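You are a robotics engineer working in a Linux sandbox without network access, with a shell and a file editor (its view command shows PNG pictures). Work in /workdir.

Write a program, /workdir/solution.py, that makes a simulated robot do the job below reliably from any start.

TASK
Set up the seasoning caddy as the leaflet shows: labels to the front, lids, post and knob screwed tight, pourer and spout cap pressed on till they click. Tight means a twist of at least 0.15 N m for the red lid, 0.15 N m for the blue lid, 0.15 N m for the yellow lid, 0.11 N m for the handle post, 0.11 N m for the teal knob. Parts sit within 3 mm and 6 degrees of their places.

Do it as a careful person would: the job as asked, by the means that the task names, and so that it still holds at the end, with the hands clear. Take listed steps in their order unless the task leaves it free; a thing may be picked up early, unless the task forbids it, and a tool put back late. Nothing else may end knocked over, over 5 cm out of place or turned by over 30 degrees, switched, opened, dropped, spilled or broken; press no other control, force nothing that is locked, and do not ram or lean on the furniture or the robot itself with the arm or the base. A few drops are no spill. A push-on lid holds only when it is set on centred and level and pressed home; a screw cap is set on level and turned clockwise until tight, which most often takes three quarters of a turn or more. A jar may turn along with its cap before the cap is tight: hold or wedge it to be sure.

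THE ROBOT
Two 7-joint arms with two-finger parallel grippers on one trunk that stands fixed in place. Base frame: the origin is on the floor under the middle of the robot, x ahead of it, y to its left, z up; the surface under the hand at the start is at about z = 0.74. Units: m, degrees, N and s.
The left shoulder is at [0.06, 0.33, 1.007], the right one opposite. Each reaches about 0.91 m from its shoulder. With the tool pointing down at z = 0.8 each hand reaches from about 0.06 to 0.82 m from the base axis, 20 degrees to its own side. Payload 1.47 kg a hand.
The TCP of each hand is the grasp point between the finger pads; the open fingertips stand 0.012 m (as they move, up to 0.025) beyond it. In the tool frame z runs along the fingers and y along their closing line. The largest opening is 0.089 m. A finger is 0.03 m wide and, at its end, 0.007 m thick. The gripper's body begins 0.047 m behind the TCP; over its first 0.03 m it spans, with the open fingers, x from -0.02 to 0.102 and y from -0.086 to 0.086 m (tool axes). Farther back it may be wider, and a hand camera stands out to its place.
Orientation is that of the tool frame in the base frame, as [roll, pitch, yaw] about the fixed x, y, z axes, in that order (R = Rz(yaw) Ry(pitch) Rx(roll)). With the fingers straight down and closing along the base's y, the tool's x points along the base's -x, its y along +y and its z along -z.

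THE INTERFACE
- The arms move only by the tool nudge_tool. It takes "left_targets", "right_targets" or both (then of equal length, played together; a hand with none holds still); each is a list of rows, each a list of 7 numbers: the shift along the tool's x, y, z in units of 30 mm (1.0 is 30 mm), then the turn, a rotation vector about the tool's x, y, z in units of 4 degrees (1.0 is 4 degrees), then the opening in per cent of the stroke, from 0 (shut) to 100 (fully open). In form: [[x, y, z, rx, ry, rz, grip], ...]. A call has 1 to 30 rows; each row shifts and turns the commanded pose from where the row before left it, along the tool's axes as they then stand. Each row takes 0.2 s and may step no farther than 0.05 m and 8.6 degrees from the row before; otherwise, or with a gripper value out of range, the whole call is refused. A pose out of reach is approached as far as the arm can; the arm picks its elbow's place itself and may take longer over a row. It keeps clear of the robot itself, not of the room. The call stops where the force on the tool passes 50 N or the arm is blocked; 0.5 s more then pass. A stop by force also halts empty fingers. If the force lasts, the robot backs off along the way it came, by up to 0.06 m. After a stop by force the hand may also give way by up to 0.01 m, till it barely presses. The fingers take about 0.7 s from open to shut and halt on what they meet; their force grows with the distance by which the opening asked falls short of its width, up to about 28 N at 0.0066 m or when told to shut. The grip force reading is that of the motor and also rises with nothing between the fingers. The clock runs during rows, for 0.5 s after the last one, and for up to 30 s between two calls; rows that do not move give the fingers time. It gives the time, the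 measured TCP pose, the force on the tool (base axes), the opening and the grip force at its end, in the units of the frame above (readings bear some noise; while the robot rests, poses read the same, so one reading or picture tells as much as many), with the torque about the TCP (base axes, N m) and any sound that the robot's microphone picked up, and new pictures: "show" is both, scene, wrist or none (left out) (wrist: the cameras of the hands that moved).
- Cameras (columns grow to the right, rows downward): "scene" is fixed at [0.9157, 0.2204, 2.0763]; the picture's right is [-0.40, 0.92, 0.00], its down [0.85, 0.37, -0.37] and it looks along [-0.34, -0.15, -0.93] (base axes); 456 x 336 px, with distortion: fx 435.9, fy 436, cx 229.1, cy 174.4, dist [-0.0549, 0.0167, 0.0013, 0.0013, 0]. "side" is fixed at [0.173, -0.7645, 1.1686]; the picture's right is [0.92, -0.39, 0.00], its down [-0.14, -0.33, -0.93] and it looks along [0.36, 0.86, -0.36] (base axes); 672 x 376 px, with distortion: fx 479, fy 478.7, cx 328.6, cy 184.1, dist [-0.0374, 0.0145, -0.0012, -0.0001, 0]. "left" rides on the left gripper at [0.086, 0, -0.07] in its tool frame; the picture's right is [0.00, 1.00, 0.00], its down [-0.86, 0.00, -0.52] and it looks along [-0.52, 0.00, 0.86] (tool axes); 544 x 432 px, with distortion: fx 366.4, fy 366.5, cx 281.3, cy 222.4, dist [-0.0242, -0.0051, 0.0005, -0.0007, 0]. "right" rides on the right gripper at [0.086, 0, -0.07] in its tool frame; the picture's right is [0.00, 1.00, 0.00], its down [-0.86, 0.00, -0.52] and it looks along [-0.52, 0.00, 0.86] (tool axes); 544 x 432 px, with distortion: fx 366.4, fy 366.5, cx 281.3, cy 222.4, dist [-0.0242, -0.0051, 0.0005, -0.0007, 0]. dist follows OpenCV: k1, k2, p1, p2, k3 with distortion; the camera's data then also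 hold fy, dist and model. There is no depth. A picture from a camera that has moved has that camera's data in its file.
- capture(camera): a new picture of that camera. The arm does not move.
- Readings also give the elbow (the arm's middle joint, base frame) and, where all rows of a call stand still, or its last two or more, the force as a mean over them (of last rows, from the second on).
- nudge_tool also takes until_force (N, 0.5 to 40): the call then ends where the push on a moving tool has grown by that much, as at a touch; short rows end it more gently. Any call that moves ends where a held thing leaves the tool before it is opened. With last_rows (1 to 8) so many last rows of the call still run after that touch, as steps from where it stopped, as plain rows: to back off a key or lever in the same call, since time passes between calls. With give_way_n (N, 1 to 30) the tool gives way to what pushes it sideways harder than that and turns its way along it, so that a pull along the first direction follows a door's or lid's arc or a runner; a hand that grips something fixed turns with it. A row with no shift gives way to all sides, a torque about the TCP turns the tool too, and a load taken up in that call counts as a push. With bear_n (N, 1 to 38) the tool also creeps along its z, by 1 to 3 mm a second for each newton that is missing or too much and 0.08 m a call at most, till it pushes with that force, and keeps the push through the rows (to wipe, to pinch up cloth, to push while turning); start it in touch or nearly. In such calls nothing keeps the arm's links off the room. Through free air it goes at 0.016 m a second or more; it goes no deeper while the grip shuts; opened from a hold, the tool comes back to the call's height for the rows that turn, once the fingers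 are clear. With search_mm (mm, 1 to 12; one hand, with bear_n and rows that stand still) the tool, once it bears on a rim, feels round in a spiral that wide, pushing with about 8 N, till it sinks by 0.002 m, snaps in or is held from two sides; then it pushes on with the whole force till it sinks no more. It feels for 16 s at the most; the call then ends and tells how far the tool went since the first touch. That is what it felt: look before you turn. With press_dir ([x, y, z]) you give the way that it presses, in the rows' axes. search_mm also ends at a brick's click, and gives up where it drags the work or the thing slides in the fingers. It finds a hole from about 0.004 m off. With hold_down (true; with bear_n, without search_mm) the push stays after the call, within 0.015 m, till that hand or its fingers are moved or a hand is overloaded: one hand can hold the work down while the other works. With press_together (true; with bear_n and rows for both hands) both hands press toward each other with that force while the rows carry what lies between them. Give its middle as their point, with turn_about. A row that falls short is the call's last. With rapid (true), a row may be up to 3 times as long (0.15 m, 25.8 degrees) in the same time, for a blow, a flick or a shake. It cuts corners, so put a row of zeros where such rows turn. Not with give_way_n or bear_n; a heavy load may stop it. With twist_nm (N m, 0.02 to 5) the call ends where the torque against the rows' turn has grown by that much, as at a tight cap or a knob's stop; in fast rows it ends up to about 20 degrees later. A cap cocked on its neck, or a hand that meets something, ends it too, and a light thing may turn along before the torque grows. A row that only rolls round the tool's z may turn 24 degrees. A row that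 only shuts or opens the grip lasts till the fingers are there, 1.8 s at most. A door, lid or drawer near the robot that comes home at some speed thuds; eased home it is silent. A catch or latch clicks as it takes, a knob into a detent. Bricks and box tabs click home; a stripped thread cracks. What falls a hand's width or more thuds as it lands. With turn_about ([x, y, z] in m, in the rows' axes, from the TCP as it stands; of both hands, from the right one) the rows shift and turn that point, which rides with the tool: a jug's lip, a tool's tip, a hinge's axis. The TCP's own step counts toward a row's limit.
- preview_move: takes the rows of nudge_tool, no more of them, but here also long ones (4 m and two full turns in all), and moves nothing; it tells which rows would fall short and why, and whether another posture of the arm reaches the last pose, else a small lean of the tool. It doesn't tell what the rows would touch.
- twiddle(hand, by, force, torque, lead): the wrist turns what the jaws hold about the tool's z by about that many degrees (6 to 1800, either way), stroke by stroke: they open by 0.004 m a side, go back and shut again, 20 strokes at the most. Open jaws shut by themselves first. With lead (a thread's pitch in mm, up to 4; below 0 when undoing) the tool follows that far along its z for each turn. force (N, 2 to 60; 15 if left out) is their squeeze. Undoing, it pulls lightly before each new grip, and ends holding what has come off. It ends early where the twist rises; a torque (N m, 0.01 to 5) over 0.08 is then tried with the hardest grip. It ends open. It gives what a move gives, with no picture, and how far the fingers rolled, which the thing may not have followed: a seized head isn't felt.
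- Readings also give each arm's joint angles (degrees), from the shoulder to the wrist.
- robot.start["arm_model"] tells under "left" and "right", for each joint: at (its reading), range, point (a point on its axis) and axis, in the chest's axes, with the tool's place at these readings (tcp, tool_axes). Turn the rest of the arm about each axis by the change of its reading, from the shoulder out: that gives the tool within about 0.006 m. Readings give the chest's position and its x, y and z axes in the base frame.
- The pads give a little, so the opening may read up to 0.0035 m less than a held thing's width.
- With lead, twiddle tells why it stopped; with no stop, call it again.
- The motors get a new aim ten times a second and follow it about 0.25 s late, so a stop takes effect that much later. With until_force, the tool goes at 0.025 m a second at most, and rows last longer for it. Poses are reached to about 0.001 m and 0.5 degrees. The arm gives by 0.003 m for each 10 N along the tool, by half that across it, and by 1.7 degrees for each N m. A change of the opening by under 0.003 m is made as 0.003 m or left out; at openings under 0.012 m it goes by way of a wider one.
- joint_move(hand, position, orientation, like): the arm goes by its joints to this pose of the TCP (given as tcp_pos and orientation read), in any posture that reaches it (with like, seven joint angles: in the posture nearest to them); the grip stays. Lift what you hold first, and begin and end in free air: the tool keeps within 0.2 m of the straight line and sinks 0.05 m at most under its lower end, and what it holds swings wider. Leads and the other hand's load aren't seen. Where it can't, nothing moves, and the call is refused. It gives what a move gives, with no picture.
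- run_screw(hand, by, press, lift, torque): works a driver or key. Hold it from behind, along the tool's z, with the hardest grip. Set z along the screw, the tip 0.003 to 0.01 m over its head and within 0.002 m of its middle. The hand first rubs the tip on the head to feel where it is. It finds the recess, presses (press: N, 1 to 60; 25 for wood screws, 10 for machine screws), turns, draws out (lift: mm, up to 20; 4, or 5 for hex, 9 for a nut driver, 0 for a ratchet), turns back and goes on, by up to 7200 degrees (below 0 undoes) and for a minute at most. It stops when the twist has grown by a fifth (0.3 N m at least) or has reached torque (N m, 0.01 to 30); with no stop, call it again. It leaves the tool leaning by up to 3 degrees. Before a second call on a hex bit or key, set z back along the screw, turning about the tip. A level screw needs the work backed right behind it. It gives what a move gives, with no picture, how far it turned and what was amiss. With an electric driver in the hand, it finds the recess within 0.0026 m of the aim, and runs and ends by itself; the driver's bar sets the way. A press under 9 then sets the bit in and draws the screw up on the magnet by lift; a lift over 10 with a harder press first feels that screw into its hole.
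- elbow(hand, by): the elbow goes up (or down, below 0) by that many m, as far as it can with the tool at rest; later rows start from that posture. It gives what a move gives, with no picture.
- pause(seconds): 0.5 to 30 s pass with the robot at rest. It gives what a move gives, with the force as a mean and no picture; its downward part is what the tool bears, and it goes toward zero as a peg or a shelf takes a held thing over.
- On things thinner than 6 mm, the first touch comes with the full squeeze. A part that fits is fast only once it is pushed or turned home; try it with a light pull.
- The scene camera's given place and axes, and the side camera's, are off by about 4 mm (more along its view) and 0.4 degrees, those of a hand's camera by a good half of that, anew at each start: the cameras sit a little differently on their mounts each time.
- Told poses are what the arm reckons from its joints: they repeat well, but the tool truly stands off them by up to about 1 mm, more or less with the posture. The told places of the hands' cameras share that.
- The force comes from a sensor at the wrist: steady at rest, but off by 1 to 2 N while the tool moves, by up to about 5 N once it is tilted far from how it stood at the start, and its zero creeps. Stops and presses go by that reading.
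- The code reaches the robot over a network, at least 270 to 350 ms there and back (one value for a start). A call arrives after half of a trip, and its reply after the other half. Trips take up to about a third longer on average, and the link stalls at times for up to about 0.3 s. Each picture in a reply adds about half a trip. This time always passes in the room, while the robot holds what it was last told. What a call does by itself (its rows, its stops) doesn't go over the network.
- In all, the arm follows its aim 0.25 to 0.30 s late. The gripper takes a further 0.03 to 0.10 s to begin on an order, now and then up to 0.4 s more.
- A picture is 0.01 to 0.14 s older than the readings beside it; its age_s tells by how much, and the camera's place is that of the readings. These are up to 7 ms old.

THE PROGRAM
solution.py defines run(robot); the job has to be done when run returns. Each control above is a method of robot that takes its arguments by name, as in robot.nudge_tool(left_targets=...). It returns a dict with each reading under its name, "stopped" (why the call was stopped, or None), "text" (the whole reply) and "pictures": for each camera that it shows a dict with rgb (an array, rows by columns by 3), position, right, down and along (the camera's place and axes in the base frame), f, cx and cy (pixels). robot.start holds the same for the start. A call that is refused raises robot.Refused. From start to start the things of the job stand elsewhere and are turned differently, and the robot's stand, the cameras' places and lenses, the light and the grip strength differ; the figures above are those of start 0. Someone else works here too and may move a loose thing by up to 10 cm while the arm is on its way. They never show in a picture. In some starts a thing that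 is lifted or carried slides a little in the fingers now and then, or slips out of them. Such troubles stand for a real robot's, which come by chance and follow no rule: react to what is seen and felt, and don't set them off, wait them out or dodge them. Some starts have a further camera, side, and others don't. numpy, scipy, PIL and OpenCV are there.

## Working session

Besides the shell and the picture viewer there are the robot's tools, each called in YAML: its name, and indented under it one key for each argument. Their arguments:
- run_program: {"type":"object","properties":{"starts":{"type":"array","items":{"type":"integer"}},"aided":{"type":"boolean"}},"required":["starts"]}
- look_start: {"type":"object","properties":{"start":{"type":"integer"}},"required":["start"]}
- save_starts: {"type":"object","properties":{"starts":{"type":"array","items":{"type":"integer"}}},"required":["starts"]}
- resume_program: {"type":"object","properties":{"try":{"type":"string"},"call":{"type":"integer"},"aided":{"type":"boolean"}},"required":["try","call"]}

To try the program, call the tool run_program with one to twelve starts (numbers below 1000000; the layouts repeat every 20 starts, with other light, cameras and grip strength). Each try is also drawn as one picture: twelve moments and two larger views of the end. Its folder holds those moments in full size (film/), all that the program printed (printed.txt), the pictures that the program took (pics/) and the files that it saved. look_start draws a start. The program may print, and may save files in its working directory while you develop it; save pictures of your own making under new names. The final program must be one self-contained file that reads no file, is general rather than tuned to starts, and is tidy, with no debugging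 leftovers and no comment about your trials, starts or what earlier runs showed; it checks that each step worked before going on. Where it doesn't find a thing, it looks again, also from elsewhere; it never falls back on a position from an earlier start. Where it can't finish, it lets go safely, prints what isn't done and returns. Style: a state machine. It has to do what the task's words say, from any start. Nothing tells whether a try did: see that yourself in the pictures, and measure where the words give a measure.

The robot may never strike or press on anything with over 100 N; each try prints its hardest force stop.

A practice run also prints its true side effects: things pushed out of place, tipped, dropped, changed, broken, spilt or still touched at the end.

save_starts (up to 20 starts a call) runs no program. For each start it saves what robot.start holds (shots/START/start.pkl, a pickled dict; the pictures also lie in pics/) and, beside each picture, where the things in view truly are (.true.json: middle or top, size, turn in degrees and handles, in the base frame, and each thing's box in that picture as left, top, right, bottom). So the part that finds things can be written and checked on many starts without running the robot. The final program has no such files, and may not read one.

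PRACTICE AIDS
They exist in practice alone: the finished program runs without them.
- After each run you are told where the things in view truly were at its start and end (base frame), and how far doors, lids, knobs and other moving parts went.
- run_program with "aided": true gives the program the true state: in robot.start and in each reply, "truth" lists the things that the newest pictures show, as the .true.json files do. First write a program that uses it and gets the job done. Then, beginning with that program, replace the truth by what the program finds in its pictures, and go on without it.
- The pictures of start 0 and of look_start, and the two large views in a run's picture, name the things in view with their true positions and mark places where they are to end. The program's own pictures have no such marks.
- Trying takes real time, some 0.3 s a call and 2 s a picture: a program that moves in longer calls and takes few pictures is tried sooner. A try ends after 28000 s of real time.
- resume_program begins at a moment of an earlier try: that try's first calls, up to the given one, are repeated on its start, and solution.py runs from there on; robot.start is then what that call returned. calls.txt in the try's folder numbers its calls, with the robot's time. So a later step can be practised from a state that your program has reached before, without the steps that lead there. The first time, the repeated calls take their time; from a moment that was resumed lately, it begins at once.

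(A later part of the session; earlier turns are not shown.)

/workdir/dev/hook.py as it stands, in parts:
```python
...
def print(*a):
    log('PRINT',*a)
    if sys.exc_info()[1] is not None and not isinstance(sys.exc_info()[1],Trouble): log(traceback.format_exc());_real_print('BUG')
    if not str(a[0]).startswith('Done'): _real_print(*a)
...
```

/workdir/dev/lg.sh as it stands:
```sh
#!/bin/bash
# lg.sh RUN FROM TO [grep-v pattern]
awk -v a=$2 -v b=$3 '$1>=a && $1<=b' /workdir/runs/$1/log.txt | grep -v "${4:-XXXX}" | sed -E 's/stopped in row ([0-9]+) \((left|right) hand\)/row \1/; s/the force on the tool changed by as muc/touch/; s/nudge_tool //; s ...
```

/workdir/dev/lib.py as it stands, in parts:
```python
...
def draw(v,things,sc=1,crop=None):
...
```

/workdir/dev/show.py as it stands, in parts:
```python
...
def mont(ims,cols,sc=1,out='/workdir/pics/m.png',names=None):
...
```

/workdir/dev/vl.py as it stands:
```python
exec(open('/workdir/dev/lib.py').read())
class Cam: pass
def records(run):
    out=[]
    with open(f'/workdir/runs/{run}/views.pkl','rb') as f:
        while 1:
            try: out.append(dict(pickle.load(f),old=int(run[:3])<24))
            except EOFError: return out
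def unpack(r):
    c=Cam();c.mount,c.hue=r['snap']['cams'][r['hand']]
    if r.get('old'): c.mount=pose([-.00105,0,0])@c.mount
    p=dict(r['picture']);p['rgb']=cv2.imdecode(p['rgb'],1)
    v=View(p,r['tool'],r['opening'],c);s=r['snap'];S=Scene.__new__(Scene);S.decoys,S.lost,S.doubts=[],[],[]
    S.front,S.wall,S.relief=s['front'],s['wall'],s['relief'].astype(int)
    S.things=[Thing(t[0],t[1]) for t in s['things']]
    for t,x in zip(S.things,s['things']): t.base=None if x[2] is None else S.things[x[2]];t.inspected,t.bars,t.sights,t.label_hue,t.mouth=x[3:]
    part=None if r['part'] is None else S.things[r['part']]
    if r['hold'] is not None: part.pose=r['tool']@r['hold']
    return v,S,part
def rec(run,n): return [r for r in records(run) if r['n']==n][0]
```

run_program:
  starts: [40,41,43,44,45,46,49,51,53,55,56,59]
  aided: true

```text
start 40: the program ran to its end; ended at 1433 s after 545 calls; force stops 0; side effects: none; picture: runs/029_start40/film.png
truly, at the start (base frame, m): bamboo caddy base middle [0.631, 0.003, 0.769], turned -91.0 degrees; garlic shaker middle [0.404, 0.266, 0.783], turned 2.0 degrees; sifter top middle [0.494, 0.294, 0.748], turned -67.0 degrees; salt shaker middle [0.53, 0.221, 0.783], turned 51.0 degrees; sifter top middle [0.521, -0.037, 0.748], turned 5.0 degrees; pepper shaker middle [0.502, 0.423, 0.783], turned -24.0 degrees; sifter top middle [0.461, -0.206, 0.748], turned -143.0 degrees; oyster sauce cruet middle [0.629, 0.253, 0.796], turned -1.0 degrees; teal spice spoon middle [0.521, -0.386, 0.802], turned -115.0 degrees; red lid middle [0.454, -0.076, 0.752], turned -128.0 degrees; blue lid middle [0.444, -0.001, 0.752], turned -115.0 degrees; yellow lid middle [0.472, 0.101, 0.752], turned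 63.0 degrees; green pourer middle [0.585, -0.201, 0.759], turned 55.0 degrees; black spout cap middle [0.515, -0.174, 0.751], turned -69.0 degrees; handle post middle [0.535, -0.123, 0.811], turned -72.0 degrees; teal knob middle [0.58, -0.268, 0.757], turned 10.0 degrees
truly, at the end (base frame, m): bamboo caddy base middle [0.631, 0.003, 0.769], turned -91.0 degrees; garlic shaker middle [0.633, 0.128, 0.793], turned -94.0 degrees; sifter top middle [0.634, 0.128, 0.836], turned -101.0 degrees; salt shaker middle [0.632, 0.058, 0.793], turned -94.0 degrees; sifter top middle [0.63, -0.052, 0.836], turned 4.0 degrees; pepper shaker middle [0.63, -0.052, 0.793], turned -94.0 degrees; sifter top middle [0.632, 0.058, 0.836], turned -176.0 degrees; oyster sauce cruet middle [0.629, -0.122, 0.806], turned -91.0 degrees; teal spice spoon middle [0.598, 0.004, 0.827], turned -91.0 degrees; red lid middle [0.633, 0.128, 0.836], turned 36.0 degrees; blue lid middle [0.632, 0.058, 0.836], turned 78.0 degrees; yellow lid middle [0.63, -0.052, 0.836], turned -74.0 degrees; green pourer middle [0.629, -0.122, 0.869], turned 55.0 degrees; black spout cap middle [0.629, -0.122, 0.885], turned -70.0 degrees; handle post middle [0.651, 0.003, 0.841], turned -13.0 degrees; teal knob middle [0.651, 0.003, 0.917], turned -21.0 degrees
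The caddy is set up.

start 41: the program ran to its end; ended at 1395 s after 511 calls; force stops 0; side effects: none; picture: runs/029_start41/film.png
truly, at the start (base frame, m): bamboo caddy base middle [0.498, 0.049, 0.769], turned 93.0 degrees; garlic shaker middle [0.307, 0.164, 0.783], turned 80.0 degrees; sifter top middle [0.647, 0.263, 0.748], turned -164.0 degrees; salt shaker middle [0.413, 0.351, 0.783], turned -154.0 degrees; sifter top middle [0.608, 0.128, 0.748], turned 142.0 degrees; pepper shaker middle [0.388, 0.152, 0.783], turned -106.0 degrees; sifter top middle [0.3, -0.237, 0.748], turned 111.0 degrees; oyster sauce cruet middle [0.328, 0.359, 0.796], turned 159.0 degrees; teal spice spoon middle [0.319, -0.316, 0.802], turned -71.0 degrees; red lid middle [0.462, -0.207, 0.752], turned 5.0 degrees; blue lid middle [0.333, 0.005, 0.752], turned -66.0 degrees; yellow lid middle [0.344, 0.079, 0.752], turned -73.0 degrees; green pourer middle [0.409, -0.146, 0.759], turned -94.0 degrees; black spout cap middle [0.403, -0.1, 0.751], turned -104.0 degrees; handle post middle [0.603, -0.223, 0.811], turned -73.0 degrees; teal knob middle [0.365, -0.226, 0.757], turned -113.0 degrees
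truly, at the end (base frame, m): bamboo caddy base middle [0.498, 0.049, 0.769], turned 93.0 degrees; garlic shaker middle [0.505, -0.076, 0.793], turned 91.0 degrees; sifter top middle [0.501, -0.006, 0.836], turned 136.0 degrees; salt shaker middle [0.501, -0.006, 0.793], turned 91.0 degrees; sifter top middle [0.495, 0.103, 0.836], turned 142.0 degrees; pepper shaker middle [0.496, 0.104, 0.793], turned 91.0 degrees; sifter top middle [0.505, -0.076, 0.836], turned 80.0 degrees; oyster sauce cruet middle [0.492, 0.173, 0.806], turned 93.0 degrees; teal spice spoon middle [0.531, 0.051, 0.827], turned 94.0 degrees; red lid middle [0.505, -0.076, 0.836], turned -156.0 degrees; blue lid middle [0.501, -0.006, 0.836], turned 73.0 degrees; yellow lid middle [0.496, 0.104, 0.836], turned 93.0 degrees; green pourer middle [0.492, 0.173, 0.869], turned -90.0 degrees; black spout cap middle [0.492, 0.173, 0.885], turned -39.0 degrees; handle post middle [0.478, 0.048, 0.841], turned -10.0 degrees; teal knob middle [0.478, 0.048, 0.917], turned -141.0 degrees
The caddy is set up.

start 43: the program ran to its end; ended at 1689 s after 656 calls; force stops 0; side effects: none; picture: runs/029_start43/film.png
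truly, at the start (base frame, m): bamboo caddy base middle [0.529, 0.061, 0.769], turned -83.0 degrees; garlic shaker middle [0.323, 0.423, 0.783], turned -124.0 degrees; sifter top middle [0.59, 0.274, 0.748], turned 102.0 degrees; salt shaker middle [0.406, 0.132, 0.783], turned -93.0 degrees; sifter top middle [0.354, -0.158, 0.748], turned -123.0 degrees; pepper shaker middle [0.37, 0.33, 0.783], turned 119.0 degrees; sifter top middle [0.459, 0.272, 0.748], turned 155.0 degrees; oyster sauce cruet middle [0.529, 0.39, 0.796], turned -81.0 degrees; teal spice spoon middle [0.304, -0.303, 0.802], turned -83.0 degrees; red lid middle [0.299, -0.006, 0.752], turned -117.0 degrees; blue lid middle [0.304, 0.104, 0.752], turned -93.0 degrees; yellow lid middle [0.297, 0.191, 0.752], turned -22.0 degrees; green pourer middle [0.406, -0.034, 0.759], turned -117.0 degrees; black spout cap middle [0.453, -0.198, 0.751], turned -123.0 degrees; handle post middle [0.54, -0.138, 0.811], turned -111.0 degrees; teal knob middle [0.537, -0.258, 0.757], turned -82.0 degrees
truly, at the end (base frame, m): bamboo caddy base middle [0.529, 0.061, 0.769], turned -83.0 degrees; garlic shaker middle [0.514, 0.185, 0.793], turned -86.0 degrees; sifter top middle [0.523, 0.116, 0.836], turned 74.0 degrees; salt shaker middle [0.523, 0.116, 0.793], turned -86.0 degrees; sifter top middle [0.535, 0.007, 0.836], turned -118.0 degrees; pepper shaker middle [0.535, 0.006, 0.793], turned -86.0 degrees; sifter top middle [0.514, 0.185, 0.836], turned 159.0 degrees; oyster sauce cruet middle [0.544, -0.063, 0.806], turned -83.0 degrees; teal spice spoon middle [0.363, -0.296, 0.763], turned -67.0 degrees; red lid middle [0.514, 0.185, 0.836], turned 86.0 degrees; blue lid middle [0.523, 0.116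, 0.836], turned 108.0 degrees; yellow lid middle [0.535, 0.006, 0.836], turned -180.0 degrees; green pourer middle [0.544, -0.063, 0.869], turned -140.0 degrees; black spout cap middle [0.544, -0.063, 0.885], turned -115.0 degrees; handle post middle [0.549, 0.063, 0.841], turned -104.0 degrees; teal knob middle [0.549, 0.063, 0.917], turned -75.0 degrees
Trouble in 'plan': no way to take the spoon to its place
Trouble in 'plan': no way to take the spoon to its place
Trouble in 'plan': no way to take the spoon to its place
Trouble in 'plan': no way to take the spoon to its place
Trouble in 'plan': no way to take the spoon to its place
Trouble in 'plan': no way to take the spoon to its place
Trouble in 'plan': no way to take the spoon to its place
Trouble in 'plan': no way to take the spoon to its place
Trouble in 'plan': no way to take the spoon to its place
Not done: spoon on the caddy.

start 44: the program ran to its end; ended at 1430 s after 546 calls; force stops 0; side effects: none; picture: runs/029_start44/film.png
truly, at the start (base frame, m): bamboo caddy base middle [0.61, 0.126, 0.769], turned 91.0 degrees; garlic shaker middle [0.439, 0.348, 0.783], turned -12.0 degrees; sifter top middle [0.543, -0.155, 0.748], turned -85.0 degrees; salt shaker middle [0.65, 0.407, 0.783], turned 82.0 degrees; sifter top middle [0.476, -0.009, 0.748], turned 38.0 degrees; pepper shaker middle [0.564, 0.366, 0.783], turned 17.0 degrees; sifter top middle [0.501, 0.092, 0.748], turned -10.0 degrees; oyster sauce cruet middle [0.391, 0.218, 0.796], turned -33.0 degrees; teal spice spoon middle [0.504, -0.274, 0.802], turned -115.0 degrees; red lid middle [0.44, -0.087, 0.752], turned -68.0 degrees; blue lid middle [0.433, 0.059, 0.752], turned -88.0 degrees; yellow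 lid middle [0.394, 0.143, 0.752], turned -109.0 degrees; green pourer middle [0.504, -0.078, 0.759], turned -76.0 degrees; black spout cap middle [0.346, -0.12, 0.751], turned -77.0 degrees; handle post middle [0.654, -0.151, 0.811], turned -122.0 degrees; teal knob middle [0.415, -0.18, 0.757], turned -68.0 degrees
truly, at the end (base frame, m): bamboo caddy base middle [0.609, 0.126, 0.769], turned 91.0 degrees; garlic shaker middle [0.61, 0.001, 0.793], turned 88.0 degrees; sifter top middle [0.608, 0.181, 0.836], turned -82.0 degrees; salt shaker middle [0.609, 0.071, 0.793], turned 88.0 degrees; sifter top middle [0.611, 0.0, 0.836], turned 43.0 degrees; pepper shaker middle [0.608, 0.181, 0.793], turned 88.0 degrees; sifter top middle [0.609, 0.07, 0.836], turned -13.0 degrees; oyster sauce cruet middle [0.608, 0.251, 0.806], turned 91.0 degrees; teal spice spoon middle [0.642, 0.127, 0.827], turned 91.0 degrees; red lid middle [0.61, 0.001, 0.836], turned 157.0 degrees; blue lid middle [0.609, 0.071, 0.836], turned 77.0 degrees; yellow lid middle [0.608, 0.181, 0.836], turned 26.0 degrees; green pourer middle [0.608, 0.251, 0.869], turned -16.0 degrees; black spout cap middle [0.608, 0.251, 0.885], turned -16.0 degrees; handle post middle [0.589, 0.125, 0.841], turned -1.0 degrees; teal knob middle [0.589, 0.125, 0.917], turned -37.0 degrees
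The caddy is set up.

start 45: the program ran to its end; ended at 1409 s after 528 calls; force stops 0; side effects: none; picture: runs/029_start45/film.png
truly, at the start (base frame, m): bamboo caddy base middle [0.586, 0.134, 0.769], turned -90.0 degrees; garlic shaker middle [0.454, 0.466, 0.783], turned 11.0 degrees; sifter top middle [0.671, 0.437, 0.748], turned -85.0 degrees; salt shaker middle [0.587, 0.432, 0.783], turned 20.0 degrees; sifter top middle [0.487, 0.283, 0.748], turned -134.0 degrees; pepper shaker middle [0.688, 0.08, 0.783], turned 161.0 degrees; sifter top middle [0.676, -0.069, 0.748], turned -27.0 degrees; oyster sauce cruet middle [0.395, 0.321, 0.796], turned 77.0 degrees; teal spice spoon middle [0.488, -0.255, 0.802], turned -82.0 degrees; red lid middle [0.428, 0.031, 0.752], turned -62.0 degrees; blue lid middle [0.403, 0.104, 0.752], turned -107.0 degrees; yellow lid middle [0.438, 0.209, 0.752], turned -125.0 degrees; green pourer middle [0.519, -0.085, 0.759], turned -52.0 degrees; black spout cap middle [0.432, -0.034, 0.751], turned -106.0 degrees; handle post middle [0.687, -0.015, 0.811], turned -88.0 degrees; teal knob middle [0.405, -0.109, 0.757], turned -13.0 degrees
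truly, at the end (base frame, m): bamboo caddy base middle [0.586, 0.135, 0.769], turned -90.0 degrees; garlic shaker middle [0.587, 0.26, 0.793], turned -93.0 degrees; sifter top middle [0.587, 0.19, 0.836], turned -120.0 degrees; salt shaker middle [0.586, 0.19, 0.793], turned -92.0 degrees; sifter top middle [0.587, 0.259, 0.836], turned -138.0 degrees; pepper shaker middle [0.586, 0.08, 0.793], turned -93.0 degrees; sifter top middle [0.585, 0.08, 0.836], turned 2.0 degrees; oyster sauce cruet middle [0.586, 0.01, 0.806], turned -90.0 degrees; teal spice spoon middle [0.553, 0.135, 0.827], turned -90.0 degrees; red lid middle [0.587, 0.26, 0.836], turned 101.0 degrees; blue lid middle [0.586, 0.19, 0.836], turned 86.0 degrees; yellow lid middle [0.586, 0.08, 0.836], turned 40.0 degrees; green pourer middle [0.586, 0.01, 0.869], turned -83.0 degrees; black spout cap middle [0.586, 0.01, 0.885], turned -136.0 degrees; handle post middle [0.606, 0.134, 0.841], turned -88.0 degrees; teal knob middle [0.606, 0.134, 0.917], turned 48.0 degrees
The caddy is set up.

start 46: the program ran to its end; ended at 1523 s after 581 calls; force stops 0; side effects: none; picture: runs/029_start46/film.png
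truly, at the start (base frame, m): bamboo caddy base middle [0.637, 0.047, 0.769], turned -87.0 degrees; garlic shaker middle [0.485, 0.132, 0.783], turned 5.0 degrees; sifter top middle [0.528, -0.069, 0.748], turned -141.0 degrees; salt shaker middle [0.524, 0.295, 0.783], turned -177.0 degrees; sifter top middle [0.704, 0.284, 0.748], turned -172.0 degrees; pepper shaker middle [0.456, 0.233, 0.783], turned 3.0 degrees; sifter top middle [0.369, 0.206, 0.748], turned -112.0 degrees; oyster sauce cruet middle [0.697, 0.375, 0.796], turned 26.0 degrees; teal spice spoon middle [0.559, -0.352, 0.802], turned -76.0 degrees; red lid middle [0.453, -0.058, 0.752], turned 57.0 degrees; blue lid middle [0.43, 0.019, 0.752], turned -106.0 degrees; yellow lid middle [0.397, 0.122, 0.752], turned -153.0 degrees; green pourer middle [0.501, -0.197, 0.759], turned -80.0 degrees; black spout cap middle [0.407, -0.152, 0.751], turned -117.0 degrees; handle post middle [0.678, -0.254, 0.811], turned -120.0 degrees; teal knob middle [0.578, -0.224, 0.757], turned 24.0 degrees
truly, at the end (base frame, m): bamboo caddy base middle [0.637, 0.047, 0.769], turned -87.0 degrees; garlic shaker middle [0.631, 0.172, 0.793], turned -89.0 degrees; sifter top middle [0.64, -0.007, 0.836], turned -161.0 degrees; salt shaker middle [0.634, 0.102, 0.793], turned -89.0 degrees; sifter top middle [0.631, 0.172, 0.836], turned 156.0 degrees; pepper shaker middle [0.64, -0.007, 0.793], turned -89.0 degrees; sifter top middle [0.634, 0.102, 0.836], turned -113.0 degrees; oyster sauce cruet middle [0.644, -0.077, 0.806], turned -87.0 degrees; teal spice spoon middle [0.603, 0.046, 0.827], turned -88.0 degrees; red lid middle [0.631, 0.172, 0.836], turned -135.0 degrees; blue lid middle [0.634, 0.102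, 0.836], turned 61.0 degrees; yellow lid middle [0.64, -0.007, 0.836], turned 43.0 degrees; green pourer middle [0.644, -0.077, 0.869], turned -107.0 degrees; black spout cap middle [0.644, -0.077, 0.885], turned -54.0 degrees; handle post middle [0.657, 0.049, 0.841], turned 3.0 degrees; teal knob middle [0.657, 0.049, 0.917], turned 28.0 degrees
The caddy is set up.

start 49: the program ran to its end; ended at 1474 s after 522 calls; force stops 0; side effects: none; picture: runs/029_start49/film.png
truly, at the start (base frame, m): bamboo caddy base middle [0.483, 0.079, 0.769], turned -77.0 degrees; garlic shaker middle [0.257, 0.34, 0.783], turned -12.0 degrees; sifter top middle [0.245, 0.444, 0.748], turned -163.0 degrees; salt shaker middle [0.528, 0.48, 0.783], turned 68.0 degrees; sifter top middle [0.335, 0.058, 0.748], turned -83.0 degrees; pepper shaker middle [0.279, 0.259, 0.783], turned -141.0 degrees; sifter top middle [0.257, -0.199, 0.748], turned -169.0 degrees; oyster sauce cruet middle [0.357, 0.333, 0.796], turned 164.0 degrees; teal spice spoon middle [0.338, -0.278, 0.802], turned -75.0 degrees; red lid middle [0.274, -0.027, 0.752], turned -96.0 degrees; blue lid middle [0.264, 0.036, 0.752], turned -84.0 degrees; yellow lid middle [0.33, 0.18, 0.752], turned 161.0 degrees; green pourer middle [0.359, -0.05, 0.759], turned -112.0 degrees; black spout cap middle [0.294, -0.111, 0.749], turned 83.0 degrees; handle post middle [0.505, -0.191, 0.811], turned -72.0 degrees; teal knob middle [0.347, -0.168, 0.757], turned 30.0 degrees
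truly, at the end (base frame, m): bamboo caddy base middle [0.483, 0.079, 0.769], turned -78.0 degrees; garlic shaker middle [0.456, 0.201, 0.793], turned -80.0 degrees; sifter top middle [0.456, 0.201, 0.836], turned 159.0 degrees; salt shaker middle [0.471, 0.132, 0.793], turned -80.0 degrees; sifter top middle [0.471, 0.132, 0.836], turned -74.0 degrees; pepper shaker middle [0.494, 0.025, 0.793], turned -80.0 degrees; sifter top middle [0.495, 0.025, 0.836], turned -129.0 degrees; oyster sauce cruet middle [0.51, -0.043, 0.806], turned -78.0 degrees; teal spice spoon middle [0.45, 0.072, 0.827], turned -77.0 degrees; red lid middle [0.456, 0.201, 0.836], turned 80.0 degrees; blue lid middle [0.471, 0.132, 0.836], turned 122.0 degrees; yellow lid middle [0.494, 0.025, 0.836], turned -82.0 degrees; green pourer middle [0.51, -0.043, 0.869], turned -99.0 degrees; black spout cap middle [0.51, -0.043, 0.885], turned -47.0 degrees; handle post middle [0.502, 0.083, 0.841], turned -29.0 degrees; teal knob middle [0.502, 0.083, 0.917], turned 102.0 degrees
The caddy is set up.

start 51: the program ran to its end; ended at 1614 s after 631 calls; force stops 0; side effects: none; picture: runs/029_start51/film.png
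truly, at the start (base frame, m): bamboo caddy base middle [0.499, 0.016, 0.769], turned -104.0 degrees; garlic shaker middle [0.475, 0.398, 0.783], turned -143.0 degrees; sifter top middle [0.259, 0.422, 0.748], turned -11.0 degrees; salt shaker middle [0.398, 0.239, 0.783], turned -14.0 degrees; sifter top middle [0.227, 0.108, 0.748], turned 106.0 degrees; pepper shaker middle [0.292, 0.321, 0.783], turned 42.0 degrees; sifter top middle [0.472, 0.265, 0.748], turned -163.0 degrees; oyster sauce cruet middle [0.33, 0.436, 0.796], turned -83.0 degrees; teal spice spoon middle [0.365, -0.342, 0.802], turned -74.0 degrees; red lid middle [0.294, -0.005, 0.752], turned -116.0 degrees; blue lid middle [0.31, 0.069, 0.752], turned -93.0 degrees; yellow lid middle [0.307, 0.155, 0.752], turned 73.0 degrees; green pourer middle [0.345, -0.112, 0.759], turned -163.0 degrees; black spout cap middle [0.256, -0.086, 0.749], turned 83.0 degrees; handle post middle [0.556, -0.201, 0.811], turned -77.0 degrees; teal knob middle [0.466, -0.22, 0.757], turned 82.0 degrees
truly, at the end (base frame, m): bamboo caddy base middle [0.499, 0.015, 0.769], turned -104.0 degrees; garlic shaker middle [0.529, 0.137, 0.793], turned -106.0 degrees; sifter top middle [0.486, -0.038, 0.836], turned 18.0 degrees; salt shaker middle [0.512, 0.069, 0.793], turned -106.0 degrees; sifter top middle [0.512, 0.069, 0.836], turned 149.0 degrees; pepper shaker middle [0.486, -0.038, 0.793], turned -106.0 degrees; sifter top middle [0.529, 0.136, 0.836], turned 180.0 degrees; oyster sauce cruet middle [0.469, -0.106, 0.806], turned -104.0 degrees; teal spice spoon middle [0.467, 0.024, 0.827], turned -104.0 degrees; red lid middle [0.529, 0.137, 0.836], turned 92.0 degrees; blue lid middle [0.512, 0.069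, 0.836], turned 86.0 degrees; yellow lid middle [0.486, -0.038, 0.836], turned -138.0 degrees; green pourer middle [0.469, -0.106, 0.869], turned -149.0 degrees; black spout cap middle [0.469, -0.106, 0.885], turned -96.0 degrees; handle post middle [0.518, 0.011, 0.841], turned -31.0 degrees; teal knob middle [0.518, 0.011, 0.917], turned 68.0 degrees
Trouble in 'carry': stopped in row 8 (right hand): the held thing left the tool; the commanded pose is now the measured one
The spoon sits the wrong way, so it is taken out again.
The spoon sits the wrong way, so it is taken out again.
The caddy is set up.

start 53: the program ran to its end; ended at 1426 s after 542 calls; force stops 0; side effects: none; picture: runs/029_start53/film.png
truly, at the start (base frame, m): bamboo caddy base middle [0.468, 0.091, 0.769], turned -84.0 degrees; garlic shaker middle [0.247, 0.299, 0.783], turned 108.0 degrees; sifter top middle [0.318, 0.267, 0.748], turned -47.0 degrees; salt shaker middle [0.519, 0.462, 0.783], turned -12.0 degrees; sifter top middle [0.351, -0.142, 0.748], turned -98.0 degrees; pepper shaker middle [0.353, 0.475, 0.783], turned 15.0 degrees; sifter top middle [0.337, 0.01, 0.748], turned -104.0 degrees; oyster sauce cruet middle [0.31, 0.392, 0.796], turned -33.0 degrees; teal spice spoon middle [0.365, -0.304, 0.802], turned -123.0 degrees; red lid middle [0.247, -0.026, 0.752], turned -24.0 degrees; blue lid middle [0.269, 0.056, 0.752], turned -103.0 degrees; yellow lid middle [0.308, 0.167, 0.752], turned 89.0 degrees; green pourer middle [0.333, -0.078, 0.759], turned 6.0 degrees; black spout cap middle [0.264, -0.158, 0.751], turned -87.0 degrees; handle post middle [0.526, -0.225, 0.811], turned -75.0 degrees; teal knob middle [0.443, -0.18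, 0.757], turned -109.0 degrees
truly, at the end (base frame, m): bamboo caddy base middle [0.468, 0.092, 0.769], turned -84.0 degrees; garlic shaker middle [0.455, 0.217, 0.793], turned -86.0 degrees; sifter top middle [0.456, 0.216, 0.836], turned -72.0 degrees; salt shaker middle [0.463, 0.147, 0.793], turned -86.0 degrees; sifter top middle [0.475, 0.037, 0.836], turned -62.0 degrees; pepper shaker middle [0.474, 0.037, 0.793], turned -86.0 degrees; sifter top middle [0.462, 0.147, 0.836], turned -100.0 degrees; oyster sauce cruet middle [0.482, -0.033, 0.806], turned -84.0 degrees; teal spice spoon middle [0.435, 0.089, 0.827], turned -84.0 degrees; red lid middle [0.455, 0.217, 0.836], turned -122.0 degrees; blue lid middle [0.463, 0.147, 0.836], turned 97.0 degrees; yellow lid middle [0.474, 0.037, 0.836], turned -128.0 degrees; green pourer middle [0.482, -0.033, 0.869], turned 10.0 degrees; black spout cap middle [0.482, -0.033, 0.885], turned -112.0 degrees; handle post middle [0.488, 0.094, 0.841], turned -40.0 degrees; teal knob middle [0.488, 0.094, 0.917], turned -44.0 degrees
The caddy is set up.

start 55: the program ran to its end; ended at 1382 s after 510 calls; force stops 0; side effects: none; picture: runs/029_start55/film.png
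truly, at the start (base frame, m): bamboo caddy base middle [0.535, 0.051, 0.769], turned -94.0 degrees; garlic shaker middle [0.565, 0.309, 0.783], turned -168.0 degrees; sifter top middle [0.416, 0.429, 0.748], turned 125.0 degrees; salt shaker middle [0.409, 0.264, 0.783], turned 160.0 degrees; sifter top middle [0.51, -0.177, 0.748], turned 169.0 degrees; pepper shaker middle [0.482, 0.326, 0.783], turned 91.0 degrees; sifter top middle [0.327, 0.138, 0.748], turned 116.0 degrees; oyster sauce cruet middle [0.588, 0.417, 0.796], turned 21.0 degrees; teal spice spoon middle [0.465, -0.341, 0.802], turned -72.0 degrees; red lid middle [0.331, -0.094, 0.752], turned -158.0 degrees; blue lid middle [0.405, 0.105, 0.752], turned -174.0 degrees; yellow lid middle [0.323, 0.028, 0.752], turned -92.0 degrees; green pourer middle [0.401, -0.109, 0.759], turned 60.0 degrees; black spout cap middle [0.334, -0.03, 0.751], turned -127.0 degrees; handle post middle [0.507, -0.245, 0.811], turned -114.0 degrees; teal knob middle [0.31, -0.225, 0.757], turned -101.0 degrees
truly, at the end (base frame, m): bamboo caddy base middle [0.535, 0.051, 0.769], turned -94.0 degrees; garlic shaker middle [0.543, 0.176, 0.793], turned -96.0 degrees; sifter top middle [0.543, 0.176, 0.836], turned 147.0 degrees; salt shaker middle [0.539, 0.106, 0.793], turned -96.0 degrees; sifter top middle [0.532, -0.003, 0.836], turned 163.0 degrees; pepper shaker middle [0.532, -0.004, 0.793], turned -96.0 degrees; sifter top middle [0.539, 0.106, 0.836], turned 116.0 degrees; oyster sauce cruet middle [0.528, -0.074, 0.806], turned -93.0 degrees; teal spice spoon middle [0.502, 0.054, 0.827], turned -93.0 degrees; red lid middle [0.543, 0.176, 0.836], turned 31.0 degrees; blue lid middle [0.539, 0.106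, 0.836], turned -13.0 degrees; yellow lid middle [0.532, -0.004, 0.836], turned 124.0 degrees; green pourer middle [0.528, -0.074, 0.869], turned 25.0 degrees; black spout cap middle [0.528, -0.074, 0.885], turned -162.0 degrees; handle post middle [0.555, 0.05, 0.841], turned -115.0 degrees; teal knob middle [0.555, 0.05, 0.917], turned 16.0 degrees
The caddy is set up.

start 56: the program ran to its end; ended at 1426 s after 508 calls; force stops 0; side effects: none; picture: runs/029_start56/film.png
truly, at the start (base frame, m): bamboo caddy base middle [0.493, -0.033, 0.769], turned 80.0 degrees; garlic shaker middle [0.561, 0.361, 0.783], turned 30.0 degrees; sifter top middle [0.396, 0.292, 0.748], turned 36.0 degrees; salt shaker middle [0.25, 0.229, 0.783], turned 108.0 degrees; sifter top middle [0.366, 0.062, 0.748], turned 173.0 degrees; pepper shaker middle [0.429, 0.374, 0.783], turned -142.0 degrees; sifter top middle [0.413, 0.198, 0.748], turned -100.0 degrees; oyster sauce cruet middle [0.533, 0.245, 0.796], turned 175.0 degrees; teal spice spoon middle [0.388, -0.347, 0.802], turned -129.0 degrees; red lid middle [0.339, -0.016, 0.752], turned -98.0 degrees; blue lid middle [0.326, 0.133, 0.752], turned -73.0 degrees; yellow lid middle [0.273, 0.057, 0.752], turned 157.0 degrees; green pourer middle [0.343, -0.112, 0.759], turned -119.0 degrees; black spout cap middle [0.399, -0.256, 0.751], turned -54.0 degrees; handle post middle [0.47, -0.25, 0.811], turned -78.0 degrees; teal knob middle [0.307, -0.216, 0.757], turned -59.0 degrees
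truly, at the end (base frame, m): bamboo caddy base middle [0.493, -0.033, 0.769], turned 80.0 degrees; garlic shaker middle [0.471, -0.156, 0.793], turned 78.0 degrees; sifter top middle [0.471, -0.156, 0.836], turned -7.0 degrees; salt shaker middle [0.483, -0.087, 0.793], turned 78.0 degrees; sifter top middle [0.502, 0.021, 0.836], turned -163.0 degrees; pepper shaker middle [0.502, 0.021, 0.793], turned 78.0 degrees; sifter top middle [0.483, -0.087, 0.836], turned -173.0 degrees; oyster sauce cruet middle [0.515, 0.09, 0.806], turned 80.0 degrees; teal spice spoon middle [0.525, -0.038, 0.827], turned 80.0 degrees; red lid middle [0.471, -0.156, 0.836], turned 27.0 degrees; blue lid middle [0.483, -0.087, 0.836], turned 141.0 degrees; yellow lid middle [0.502, 0.021, 0.836], turned -18.0 degrees; green pourer middle [0.515, 0.09, 0.869], turned -130.0 degrees; black spout cap middle [0.515, 0.09, 0.885], turned -63.0 degrees; handle post middle [0.473, -0.03, 0.841], turned -28.0 degrees; teal knob middle [0.473, -0.03, 0.917], turned 20.0 degrees
Trouble in 'approach': no clear way to the pepper
The caddy is set up.

start 59: the program ran to its end; ended at 956 s after 438 calls; force stops 0; side effects: none; picture: runs/029_start59/film.png
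truly, at the start (base frame, m): bamboo caddy base middle [0.495, 0.085, 0.769], turned 89.0 degrees; garlic shaker middle [0.292, 0.269, 0.783], turned 85.0 degrees; sifter top middle [0.357, 0.207, 0.748], turned -151.0 degrees; salt shaker middle [0.231, 0.342, 0.783], turned -58.0 degrees; sifter top middle [0.33, 0.36, 0.748], turned 76.0 degrees; pepper shaker middle [0.529, 0.337, 0.783], turned -84.0 degrees; sifter top middle [0.375, -0.011, 0.748], turned 1.0 degrees; oyster sauce cruet middle [0.406, 0.31, 0.796], turned -58.0 degrees; teal spice spoon middle [0.39, -0.295, 0.802], turned -67.0 degrees; red lid middle [0.277, 0.051, 0.752], turned -79.0 degrees; blue lid middle [0.3, 0.122, 0.752], turned -91.0 degrees; yellow lid middle [0.282, 0.203, 0.752], turned -87.0 degrees; green pourer middle [0.37, -0.074, 0.759], turned -68.0 degrees; black spout cap middle [0.33, 0.041, 0.751], turned -115.0 degrees; handle post middle [0.43, -0.184, 0.811], turned -58.0 degrees; teal knob middle [0.269, -0.111, 0.757], turned -85.0 degrees
truly, at the end (base frame, m): bamboo caddy base middle [0.495, 0.085, 0.769], turned 89.0 degrees; garlic shaker middle [0.493, -0.04, 0.793], turned 88.0 degrees; sifter top middle [0.497, 0.139, 0.836], turned -152.0 degrees; salt shaker middle [0.494, 0.029, 0.793], turned 89.0 degrees; sifter top middle [0.33, 0.36, 0.748], turned 76.0 degrees; pepper shaker middle [0.496, 0.139, 0.793], turned 89.0 degrees; sifter top middle [0.493, -0.04, 0.836], turned -30.0 degrees; oyster sauce cruet middle [0.498, 0.21, 0.806], turned 88.0 degrees; teal spice spoon middle [0.39, -0.295, 0.802], turned -67.0 degrees; red lid middle [0.277, 0.051, 0.752], turned -79.0 degrees; blue lid middle [0.3, 0.122, 0.752], turned -91.0 degrees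; yellow lid middle [0.282, 0.203, 0.752], turned -87.0 degrees; green pourer middle [0.37, -0.074, 0.759], turned -68.0 degrees; black spout cap middle [0.33, 0.041, 0.751], turned -115.0 degrees; handle post middle [0.43, -0.184, 0.811], turned -58.0 degrees; teal knob middle [0.269, -0.111, 0.757], turned -85.0 degrees
Trouble in 'grasp': the fingers don't have the sifter by its width
Trouble in 'grasp': the fingers don't have the sifter by its width
Trouble in 'grasp': the fingers don't have the sifter by its width
Trouble in 'grasp': the fingers don't have the sifter by its width
Trouble in 'grasp': the fingers don't have the sifter by its width
Trouble in 'approach': the fingers met something on their way down to the sifter
Trouble in 'feel_in': the sifter doesn't go into the salt
Trouble in 'feel_in': the sifter doesn't go into the salt
Not done: sifter on the salt, red lid on the garlic, blue lid on the salt, yellow lid on the pepper, pourer on the cruet, cap on the pourer, post on the caddy, knob on the post, spoon on the caddy.
```

```bash
cd /workdir; n=$(grep -n "inspect spoon" runs/029_start43/log.txt | head -1 | awk '{print $2}'); echo $n; dev/lg.sh 029_start43 $n 620 | head -50
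```

```text
495
 495 1282 torques [-0.01 0.34]
 495 1282 tick_off knob right
 495 1282 PRINT Done: knob on the post.
 495 1282 choose right
 495 1282 inspect spoon right
 500 1293 plan spoon right
 500 1293 approach spoon right tilt 0 yaw -173 q [-27. -51. 31. 162. 26. 67. 156.]
 504 1304 refit caddy 0.67 shown 0.14 moved [-0.4 -2.1] err [-0.5 -1.1 -0.3] dyaw -0.4
 504 1304 refit spoon 0.57 shown 0.20 moved [0. 0.1] err [-0.4 0. -0.2] dyaw 0.2
 506 1307 refit spoon 0.55 shown 0.24 moved [-0.2 0.1] err [-0.6 0.1 -0.2] dyaw 0.2
 506 1307 refit spoon 0.55 shown 0.24 moved [0. 0.1] err [-0.6 0.2 -0.2] dyaw 0.2
 508 1312 {'until_force': 4.0} z 0.8600 op 0.0458 F [-0. 1. 1.]
 508 1312 grasp spoon right
 512 1318 hold off 4.0 x -3.2 z 115.1 err [ 1.9 0.4 -0.3] tilt 2.3/0.0 dyaw 0.2
 512 1318 carry spoon right
 515 1322 set_down spoon right tilt 2 yaw -173 q [-28. -47. 33. 162. 27. 64. 156.]
 516 1323 hold off 2.0 x -5.2 z 115.0 err [ 2.4 0.6 -0.1] tilt 1.2/2.0 dyaw 0.2
 517 1325 {'until_force': 4.0} row 3: touch z 0.8845 op 0.0276 F [0. 1. 0.]
 520 1328 choose spoon right
 520 1328 inspect spoon right
 529 1347 reorient spoon 1 0.65 axis -157 err [ -2.8 -1.9 -17.9] tilt 90.0/110.0 dyaw -0.5 [-67.0]
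 533 1357 reorient spoon 2 0.58 axis 23 err [ -2.8 -1.6 -17.9] tilt 90.0/110.0 dyaw -0.2 [-67.0]
 533 1357 plan spoon right
 545 1393 refit caddy 0.65 shown 0.29 moved [ 1.8 -0.1] err [ 1.2 -1.2 -0.3] dyaw -0.8
 545 1393 refit spoon 0.52 shown 1.41 moved [-1.3 6.5] err [ -3. 1.9 -17.9] tilt 90.0/110.0 dyaw -3.4
 545 1393 PRINT Trouble in 'plan': no way to take the spoon to its place
 545 1393 recover spoon right
 546 1395 choose spoon right
 546 1395 inspect spoon right
 546 1395 plan spoon right
 558 1429 refit caddy 0.67 shown 0.45 moved [-0.4 -0.2] err [ 0.8 -1.4 -0.3] dyaw -0.8
 558 1429 refit spoon 0.50 shown 1.41 moved [ 0.2 -0.7] err [ -2.9 1.5 -17.9] tilt 90.0/110.0 dyaw -3.1
 558 1429 PRINT Trouble in 'plan': no way to take the spoon to its place
 558 1429 recover spoon right
 559 1430 choose spoon right
 559 1430 inspect spoon right
 559 1430 plan spoon right
 571 1464 refit caddy 0.65 shown 0.30 moved [ 0.1 -0.1] err [ 0.9 -1.5 -0.3] dyaw -0.8
 571 1464 refit spoon 0.54 shown 1.41 moved [-0.1 0.3] err [ -3. 1.7 -17.9] tilt 90.0/110.0 dyaw -3.2
 571 1464 PRINT Trouble in 'plan': no way to take the spoon to its place
 571 1464 recover spoon right
 572 1466 choose spoon right
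 572 1466 inspect spoon right
 572 1466 plan spoon right
 584 1499 refit caddy 0.66 shown 0.47 moved [0.3 0.1] err [ 1.3 -1.4 -0.3] dyaw -0.8
 584 1499 refit spoon 0.49 shown 1.41 moved [ 0.2 -0.4] err [ -2.8 1.5 -17.9] tilt 90.0/110.0 dyaw -3.1
 584 1499 PRINT Trouble in 'plan': no way to take the spoon to its place
 584 1499 recover spoon right
 585 1501 choose spoon right
 585 1501 inspect spoon right
```

```bash
cd /workdir; grep -n "Done" runs/029_start59/log.txt | tail -2; n=$(grep "Done" runs/029_start59/log.txt | tail -1 | awk '{print $1}'); dev/lg.sh 029_start59 $n 440 "MISS\|choose\|recover\|plan \|inspect" | head -90
```

```text
125: 181    370 PRINT Done: sifter on the garlic.
148: 208    416 PRINT Done: sifter on the pepper.
 208 416 refit sifter 0.69 shown 0.47 moved [ 0.5 -0.1] err [-0.6 -0.5 0.5]
 208 416 tick_off sifter left
 208 416 PRINT Done: sifter on the pepper.
 208 416 approach sifter right tilt 0 yaw 60 q [ -5. -31. -36. 171. -29. 39. -74.]
 215 430 refit sifter 0.45 shown 0.50 moved [ 1. -0.9] err [-224.2 -431.6 -87.5]
 217 434 refit sifter 0.00 shown 0.47 moved [0. 0.] err [-224.2 -431.6 -87.5]
 218 436 search sifter right
 235 470 reorient sifter 1 0.55 axis -90 err [-157.9 -415.8 -78.5] tilt 90.0/0.0 dyaw 0.0 [-152.0, 76.0, -30.0]
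 239 482 refit knob 0.81 shown 0.22 moved [ 2.2 -5. ] err [-0.5 -3.6 -0.1]
 239 482 refit pourer 0.73 shown 0.25 moved [ 0.7 -7.9] err [-1. -6.5 0. ]
 239 482 refit cap 0.61 shown 0.16 moved [ 0.4 -5.3] err [-0.7 -5.4 0. ]
 239 482 reorient sifter 2 0.34 axis -25 err [-161.5 -420. -78.5] tilt 90.0/0.0 dyaw -0.0 [-152.0, 76.0, -30.0]
 239 482 approach sifter right tilt 0 yaw 155 q [ 31. -32. -61. 158. -40. 46. -151.]
 243 496 refit sifter 0.35 shown 0.14 moved [2.7 0.7] err [-158.7 -419.1 -78.5] tilt 90.0/0.0
 245 501 refit sifter 0.36 shown 0.11 moved [ 0. -1.7] err [-158.2 -419.6 -78.5] tilt 90.0/0.0
 247 506 {'until_force': 4.0} z 0.7772 op 0.0525 F [ 0. 0. -1.]
 247 506 grasp sifter right
 249 509 PRINT Trouble in 'grasp': the fingers don't have the sifter by its width
 255 525 reorient sifter 1 0.51 axis -107 err [-155.2 -421.5 -78.5] tilt 90.0/0.0 dyaw 0.0 [-152.0, 76.0, -30.0]
 259 537 reorient sifter 2 0.40 axis -152 err [-150.8 -423.7 -78.5] tilt 90.0/0.0 dyaw 0.0 [-152.0, 76.0, -30.0]
 259 537 approach sifter right tilt 45 yaw 28 q [ -83. -20. 30. 167. 76. 57. -141.]
 263 546 refit sifter 0.47 shown 0.15 moved [-0.5 0.8] err [-151.6 -422.4 -78.5] tilt 90.0/0.0
 265 550 refit sifter 0.34 shown 0.14 moved [4.4 0.8] err [-146.8 -422.4 -78.5] tilt 90.0/0.0
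 265 550 refit sifter 0.42 shown 0.14 moved [0.7 5.3] err [-145.2 -418.4 -78.5] tilt 90.0/0.0
 267 556 {'until_force': 4.0} z 0.7729 op 0.0518 F [ 0. -0. -0.]
 267 556 grasp sifter right
 269 560 PRINT Trouble in 'grasp': the fingers don't have the sifter by its width
 276 573 reorient sifter 1 0.57 axis -106 err [-145.2 -414.5 -78.5] tilt 90.0/0.0 dyaw -0.0 [-152.0, 76.0, -30.0]
 281 583 reorient sifter 2 0.49 axis -15 err [-141.4 -418.7 -78.5] tilt 90.0/0.0 dyaw 0.0 [-152.0, 76.0, -30.0]
 281 583 approach sifter right tilt 0 yaw 165 q [-80. -25. 60. 156. 33. 42. 146.]
 285 598 refit sifter 0.39 shown 0.14 moved [-1. -0.2] err [-142.3 -418.6 -78.5] tilt 90.0/0.0
 287 602 refit sifter 0.35 shown 0.12 moved [-0.8 -0. ] err [-143.1 -418.4 -78.5] tilt 90.0/0.0
 289 607 {'until_force': 4.0} z 0.7770 op 0.0528 F [ 0. -0. -1.]
 289 607 grasp sifter right
 291 610 PRINT Trouble in 'grasp': the fingers don't have the sifter by its width
 297 622 reorient sifter 1 0.54 axis 78 err [-144.4 -416.8 -78.5] tilt 90.0/0.0 dyaw -0.0 [-152.0, 76.0, -30.0]
 301 633 reorient sifter 2 0.56 axis -12 err [-142.6 -416.9 -78.5] tilt 90.0/0.0 dyaw 0.0 [-152.0, 76.0, -30.0]
 301 633 approach sifter right tilt 0 yaw 168 q [-77. -24. 57. 156. 31. 42. 145.]
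 305 648 refit sifter 0.40 shown 0.14 moved [-0.7 2.4] err [-143.1 -413.5 -78.5] tilt 90.0/0.0
 307 652 refit sifter 0.33 shown 0.11 moved [-0.9 0.1] err [-144. -413.1 -78.5] tilt 90.0/0.0
 309 658 {'until_force': 4.0} z 0.7780 op 0.0518 F [ 0. -0. -0.]
 309 658 grasp sifter right
 311 660 PRINT Trouble in 'grasp': the fingers don't have the sifter by its width
 318 677 reorient sifter 1 0.47 axis 177 err [-136.9 -419.8 -78.5] tilt 90.0/0.0 dyaw 0.0 [-152.0, 76.0, -30.0]
 320 684 joint_move {} ['miss 11'] z 0.9697 op 0.0890 F [ 0. -0. -0.]
 322 687 reorient sifter 2 0.40 axis 177 err [-137. -419.9 -78.5] tilt 90.0/0.0 dyaw 0.0 [-152.0, 76.0, -30.0]
 322 687 approach sifter right tilt 30 yaw 177 q [-71. -62. 21. 149. 44. 76. 120.]
 328 702 refit sifter 0.00 shown 0.00 moved [0. 0.] err [-137. -419.9 -78.5] tilt 90.0/0.0
 329 704 search sifter right
 347 735 reorient sifter 1 0.50 axis 86 err [-155.7 -421.6 -78.5] tilt 90.0/0.0 dyaw -0.0 [-152.0, 76.0, -30.0]
 351 743 reorient sifter 2 0.35 axis 0 err [-160.8 -418.6 -78.5] tilt 90.0/0.0 dyaw 0.0 [-152.0, 76.0, -30.0]
 351 743 approach sifter right tilt 0 yaw -180 q [-33. -18. 8. 161. 4. 37. 152.]
 357 761 refit sifter 0.46 shown 0.14 moved [-1.9 1.8] err [-162.8 -417.9 -78.5] tilt 90.0/0.0
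 359 766 refit sifter 0.38 shown 0.12 moved [-1.2 2.2] err [-164.2 -416.6 -78.5] tilt 90.0/0.0
 361 771 {'until_force': 4.0} z 0.7774 op 0.0518 F [ 0. -0. -1.]
 361 771 grasp sifter right
 363 774 PRINT Trouble in 'grasp': the fingers don't have the sifter by its width
 369 785 reorient sifter 1 0.39 axis 162 err [-158. -425.1 -78.5] tilt 90.0/0.0 dyaw 0.0 [-152.0, 76.0, -30.0]
 371 792 joint_move {} ['miss 10'] z 0.9702 op 0.0890 F [ 0. 0. -1.]
 373 795 reorient sifter 2 0.53 axis -105 err [-157.1 -420.7 -78.5] tilt 90.0/0.0 dyaw 0.0 [-152.0, 76.0, -30.0]
 373 795 approach sifter right tilt 60 yaw 75 q [ -93. 20. 35. 135. 32. 76. -151.]
 376 804 joint_move {} ['miss 32'] z 0.9702 op 0.0518 F [ 0. 0. -1.]
 377 805 refit pourer 0.73 shown 0.39 moved [0.7 7.3] err [-0.3 0.8 0. ]
 377 805 refit cap 0.71 shown 0.39 moved [0.1 7.6] err [-0.5 2.3 0. ]
 377 805 refit spoon 0.47 shown 0.13 moved [-1. -3.1] err [-1.6 -3.1 -0.2] dyaw -142.5
 377 805 refit sifter 0.49 shown 0.15 moved [ 4.3 -0.3] err [-152.6 -421.1 -78.5] tilt 90.0/0.0
 379 810 refit sifter 0.49 shown 0.14 moved [ 0.8 -2.9] err [-153.5 -423.3 -78.5] tilt 90.0/0.0
 379 810 refit sifter 0.46 shown 0.14 moved [-0.7 0.1] err [-154.1 -423.2 -78.5] tilt 90.0/0.0
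 381 815 {'until_force': 4.0} row 15: the force on the tool changed by as mu z 0.7707 op 0.0518 F [0. 0. 0.]
 381 815 PRINT Trouble in 'approach': the fingers met something on their way down to the sifter
 382 817 approach sifter right tilt 60 yaw 64 q [ -93. 14. 32. 141. 41. 73. -153.]
 385 823 refit sifter 0.51 shown 0.15 moved [0.1 2.4] err [-152.5 -421.4 -78.5] tilt 90.0/0.0
 387 827 refit sifter 0.41 shown 0.14 moved [-5.2 1.5] err [-157.3 -420. -78.5] tilt 90.0/0.0
 387 827 refit sifter 0.46 shown 0.17 moved [ 6.4 -0.6] err [-152.7 -419.9 -78.5] tilt 90.0/0.0
 389 833 {'until_force': 4.0} row 15: the force on the tool changed by as mu z 0.7685 op 0.0518 F [0. 0. 0.]
 389 833 grasp sifter right
 393 839 hold off 0.0 x 5.0 z 31.0 err [-152.9 -420.7 -16.5] tilt 90.0/0.0
 393 839 carry sifter right
 397 851 seat sifter right tilt 30 yaw -1 q [28. 48. 7. 59. 11. 98. 34.]
 398 852 hold off 0.0 x 5.0 z 31.0 err [-0.3 69.4 38.4] tilt 0.5/0.0
 398 852 refit blue lid 0.79 shown 0.33 moved [ 1.5 -3.2] err [ 0.9 -0.6 -0.8]
 398 852 refit salt 0.47 shown 0.42 moved [0.4 0.3] err [ 0.2 0.2 -0.3] dyaw -0.6
 400 856 {'until_force': 5} row 8: touch z 0.8702 op 0.0320 F [ 0. 0. -0.]
 401 858 {'bear_n': 7} z 0.8701 op 0.0320 F [-0. -1. 6.]
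 402 859 hold off 0.0 x 5.0 z 31.0 err [ 1.3 70.6 13.3] tilt 0.2/0.0
 402 859 feel_in sifter right
 403 876 {'bear_n': 10, 'search_mm': 5} z 0.8696 op 0.0320 F [-0. -2. 6.]
 404 878 {'bear_n': 7} z 0.8696 op 0.0320 F [-0. -2. 7.]
 405 879 hold off 0.0 x 5.0 z 31.0 err [-2.2 75.5 12.8] tilt 0.5/0.0
 405 879 PRINT Trouble in 'feel_in': the sifter doesn't go into the salt
```

```bash
cd /workdir; export OMP_NUM_THREADS=1 OPENBLAS_NUM_THREADS=1; cat > /tmp/a.py <<'E'
exec(open('/workdir/dev/vl.py').read())
ims=[];names=[]
for run,ns in (('029_start43',(510,512,516,520)),('029_start59',(215,217,235,239))):
  for r in records(run):
    if r['n'] in ns:
        v,S,p=unpack(r)
        ims.append(draw(v,[p] if p is not None else [],1));names.append(str(r['n']))
        print(r['n'],[(t['centre'],t['tilt'],t['yaw']) for t in r['truth'] if t['kind']=='spoon'])
mont(ims,4,names=names)
E
python3 /tmp/a.py; dev/lg.sh 029_start51 480 640 "MISS\|choose\|recover\|plan \|inspect\|refit" | grep -A60 "approach spoon" | head -50
```

```text
510 [([0.304, -0.303, 0.802], 0, -83.0)]
512 [([0.303, -0.303, 0.854], 0, -83.0)]
516 [([0.302, -0.303, 0.832], 2, -83.0)]
520 [([0.363, -0.296, 0.763], 110, -67.0)]
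215 [([0.39, -0.295, 0.802], 0, -67.0)]
217 [([0.39, -0.295, 0.802], 0, -67.0)]
235 [([0.39, -0.295, 0.802], 0, -67.0)]
239 [([0.39, -0.295, 0.802], 0, -67.0)]
 548 1449 approach spoon right tilt 10 yaw -165 q [-10. -39. 5. 162. 9. 48. 154.]
 556 1466 {'until_force': 4.0} z 0.8608 op 0.0455 F [ 0. -1. -0.]
 556 1466 grasp spoon right
 560 1472 hold off 0.2 x 17.7 z 114.8 err [-0.5 -0.5 0.1] tilt 0.1/0.0 dyaw -1.0
 560 1472 carry spoon right
 563 1484 seat spoon right tilt 10 yaw 166 q [ 41. 10. 3. 111. -11. 54. -116.]
 564 1485 hold off 0.7 x 17.9 z 114.7 err [-0. -1.3 0. ] tilt 0.2/0.0 dyaw -11.4
 566 1493 {'until_force': 5} row 24: the force on the tool changed by as mu z 0.8856 op 0.0272 F [-0. -1. 0.]
 566 1493 settle spoon right
 568 1496 check spoon right
 573 1504 PRINT The spoon sits the wrong way, so it is taken out again.
 573 1504 approach spoon left tilt 10 yaw 176 q [ 37. 3. 2. 120. -8. 49. -140.]
 585 1527 {'until_force': 4.0} z 0.8874 op 0.0452 F [ 0. -0. -1.]
 585 1527 grasp spoon left
 589 1533 hold off 1.7 x 17.0 z 115.4 err [-1.1 -0.4 0.3] tilt 0.7/1.0 dyaw -10.7
 589 1533 carry spoon left
 592 1539 seat spoon left tilt 9 yaw 166 q [ 33. 2. 6. 120. -6. 49. -152.]
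 593 1540 hold off 0.3 x 17.1 z 115.4 err [-1. 0.4 0.9] tilt 0.3/0.0 dyaw -11.2
 595 1548 {'until_force': 5} row 24: touch z 0.8871 op 0.0272 F [0. 0. 0.]
 595 1548 settle spoon left
 597 1551 check spoon left
 602 1558 PRINT The spoon sits the wrong way, so it is taken out again.
 602 1558 approach spoon left tilt 10 yaw 177 q [ 24. 3. 15. 120. -9. 49. -138.]
 610 1574 {'until_force': 4.0} z 0.8867 op 0.0455 F [-1. 0. -0.]
 610 1574 grasp spoon left
 614 1580 hold off 1.7 x 16.7 z 115.5 err [-0.8 0.3 -0. ] tilt 0.9/1.0 dyaw 0.4
 614 1580 carry spoon left
 617 1587 seat spoon left tilt 9 yaw 166 q [ 28. 2. 11. 120. -6. 49. -152.]
 618 1588 hold off 0.1 x 16.7 z 115.5 err [-0.7 0.9 -0.2] tilt 0.1/0.0 dyaw -0.1
 620 1595 {'until_force': 5} row 24: touch z 0.8867 op 0.0275 F [ 0. 0. -0.]
 620 1595 settle spoon left
 623 1600 check spoon left
 628 1607 tick_off spoon left
 628 1607 PRINT Done: spoon on the caddy.
 628 1607 finish left
 631 1614 PRINT The caddy is set up.
```

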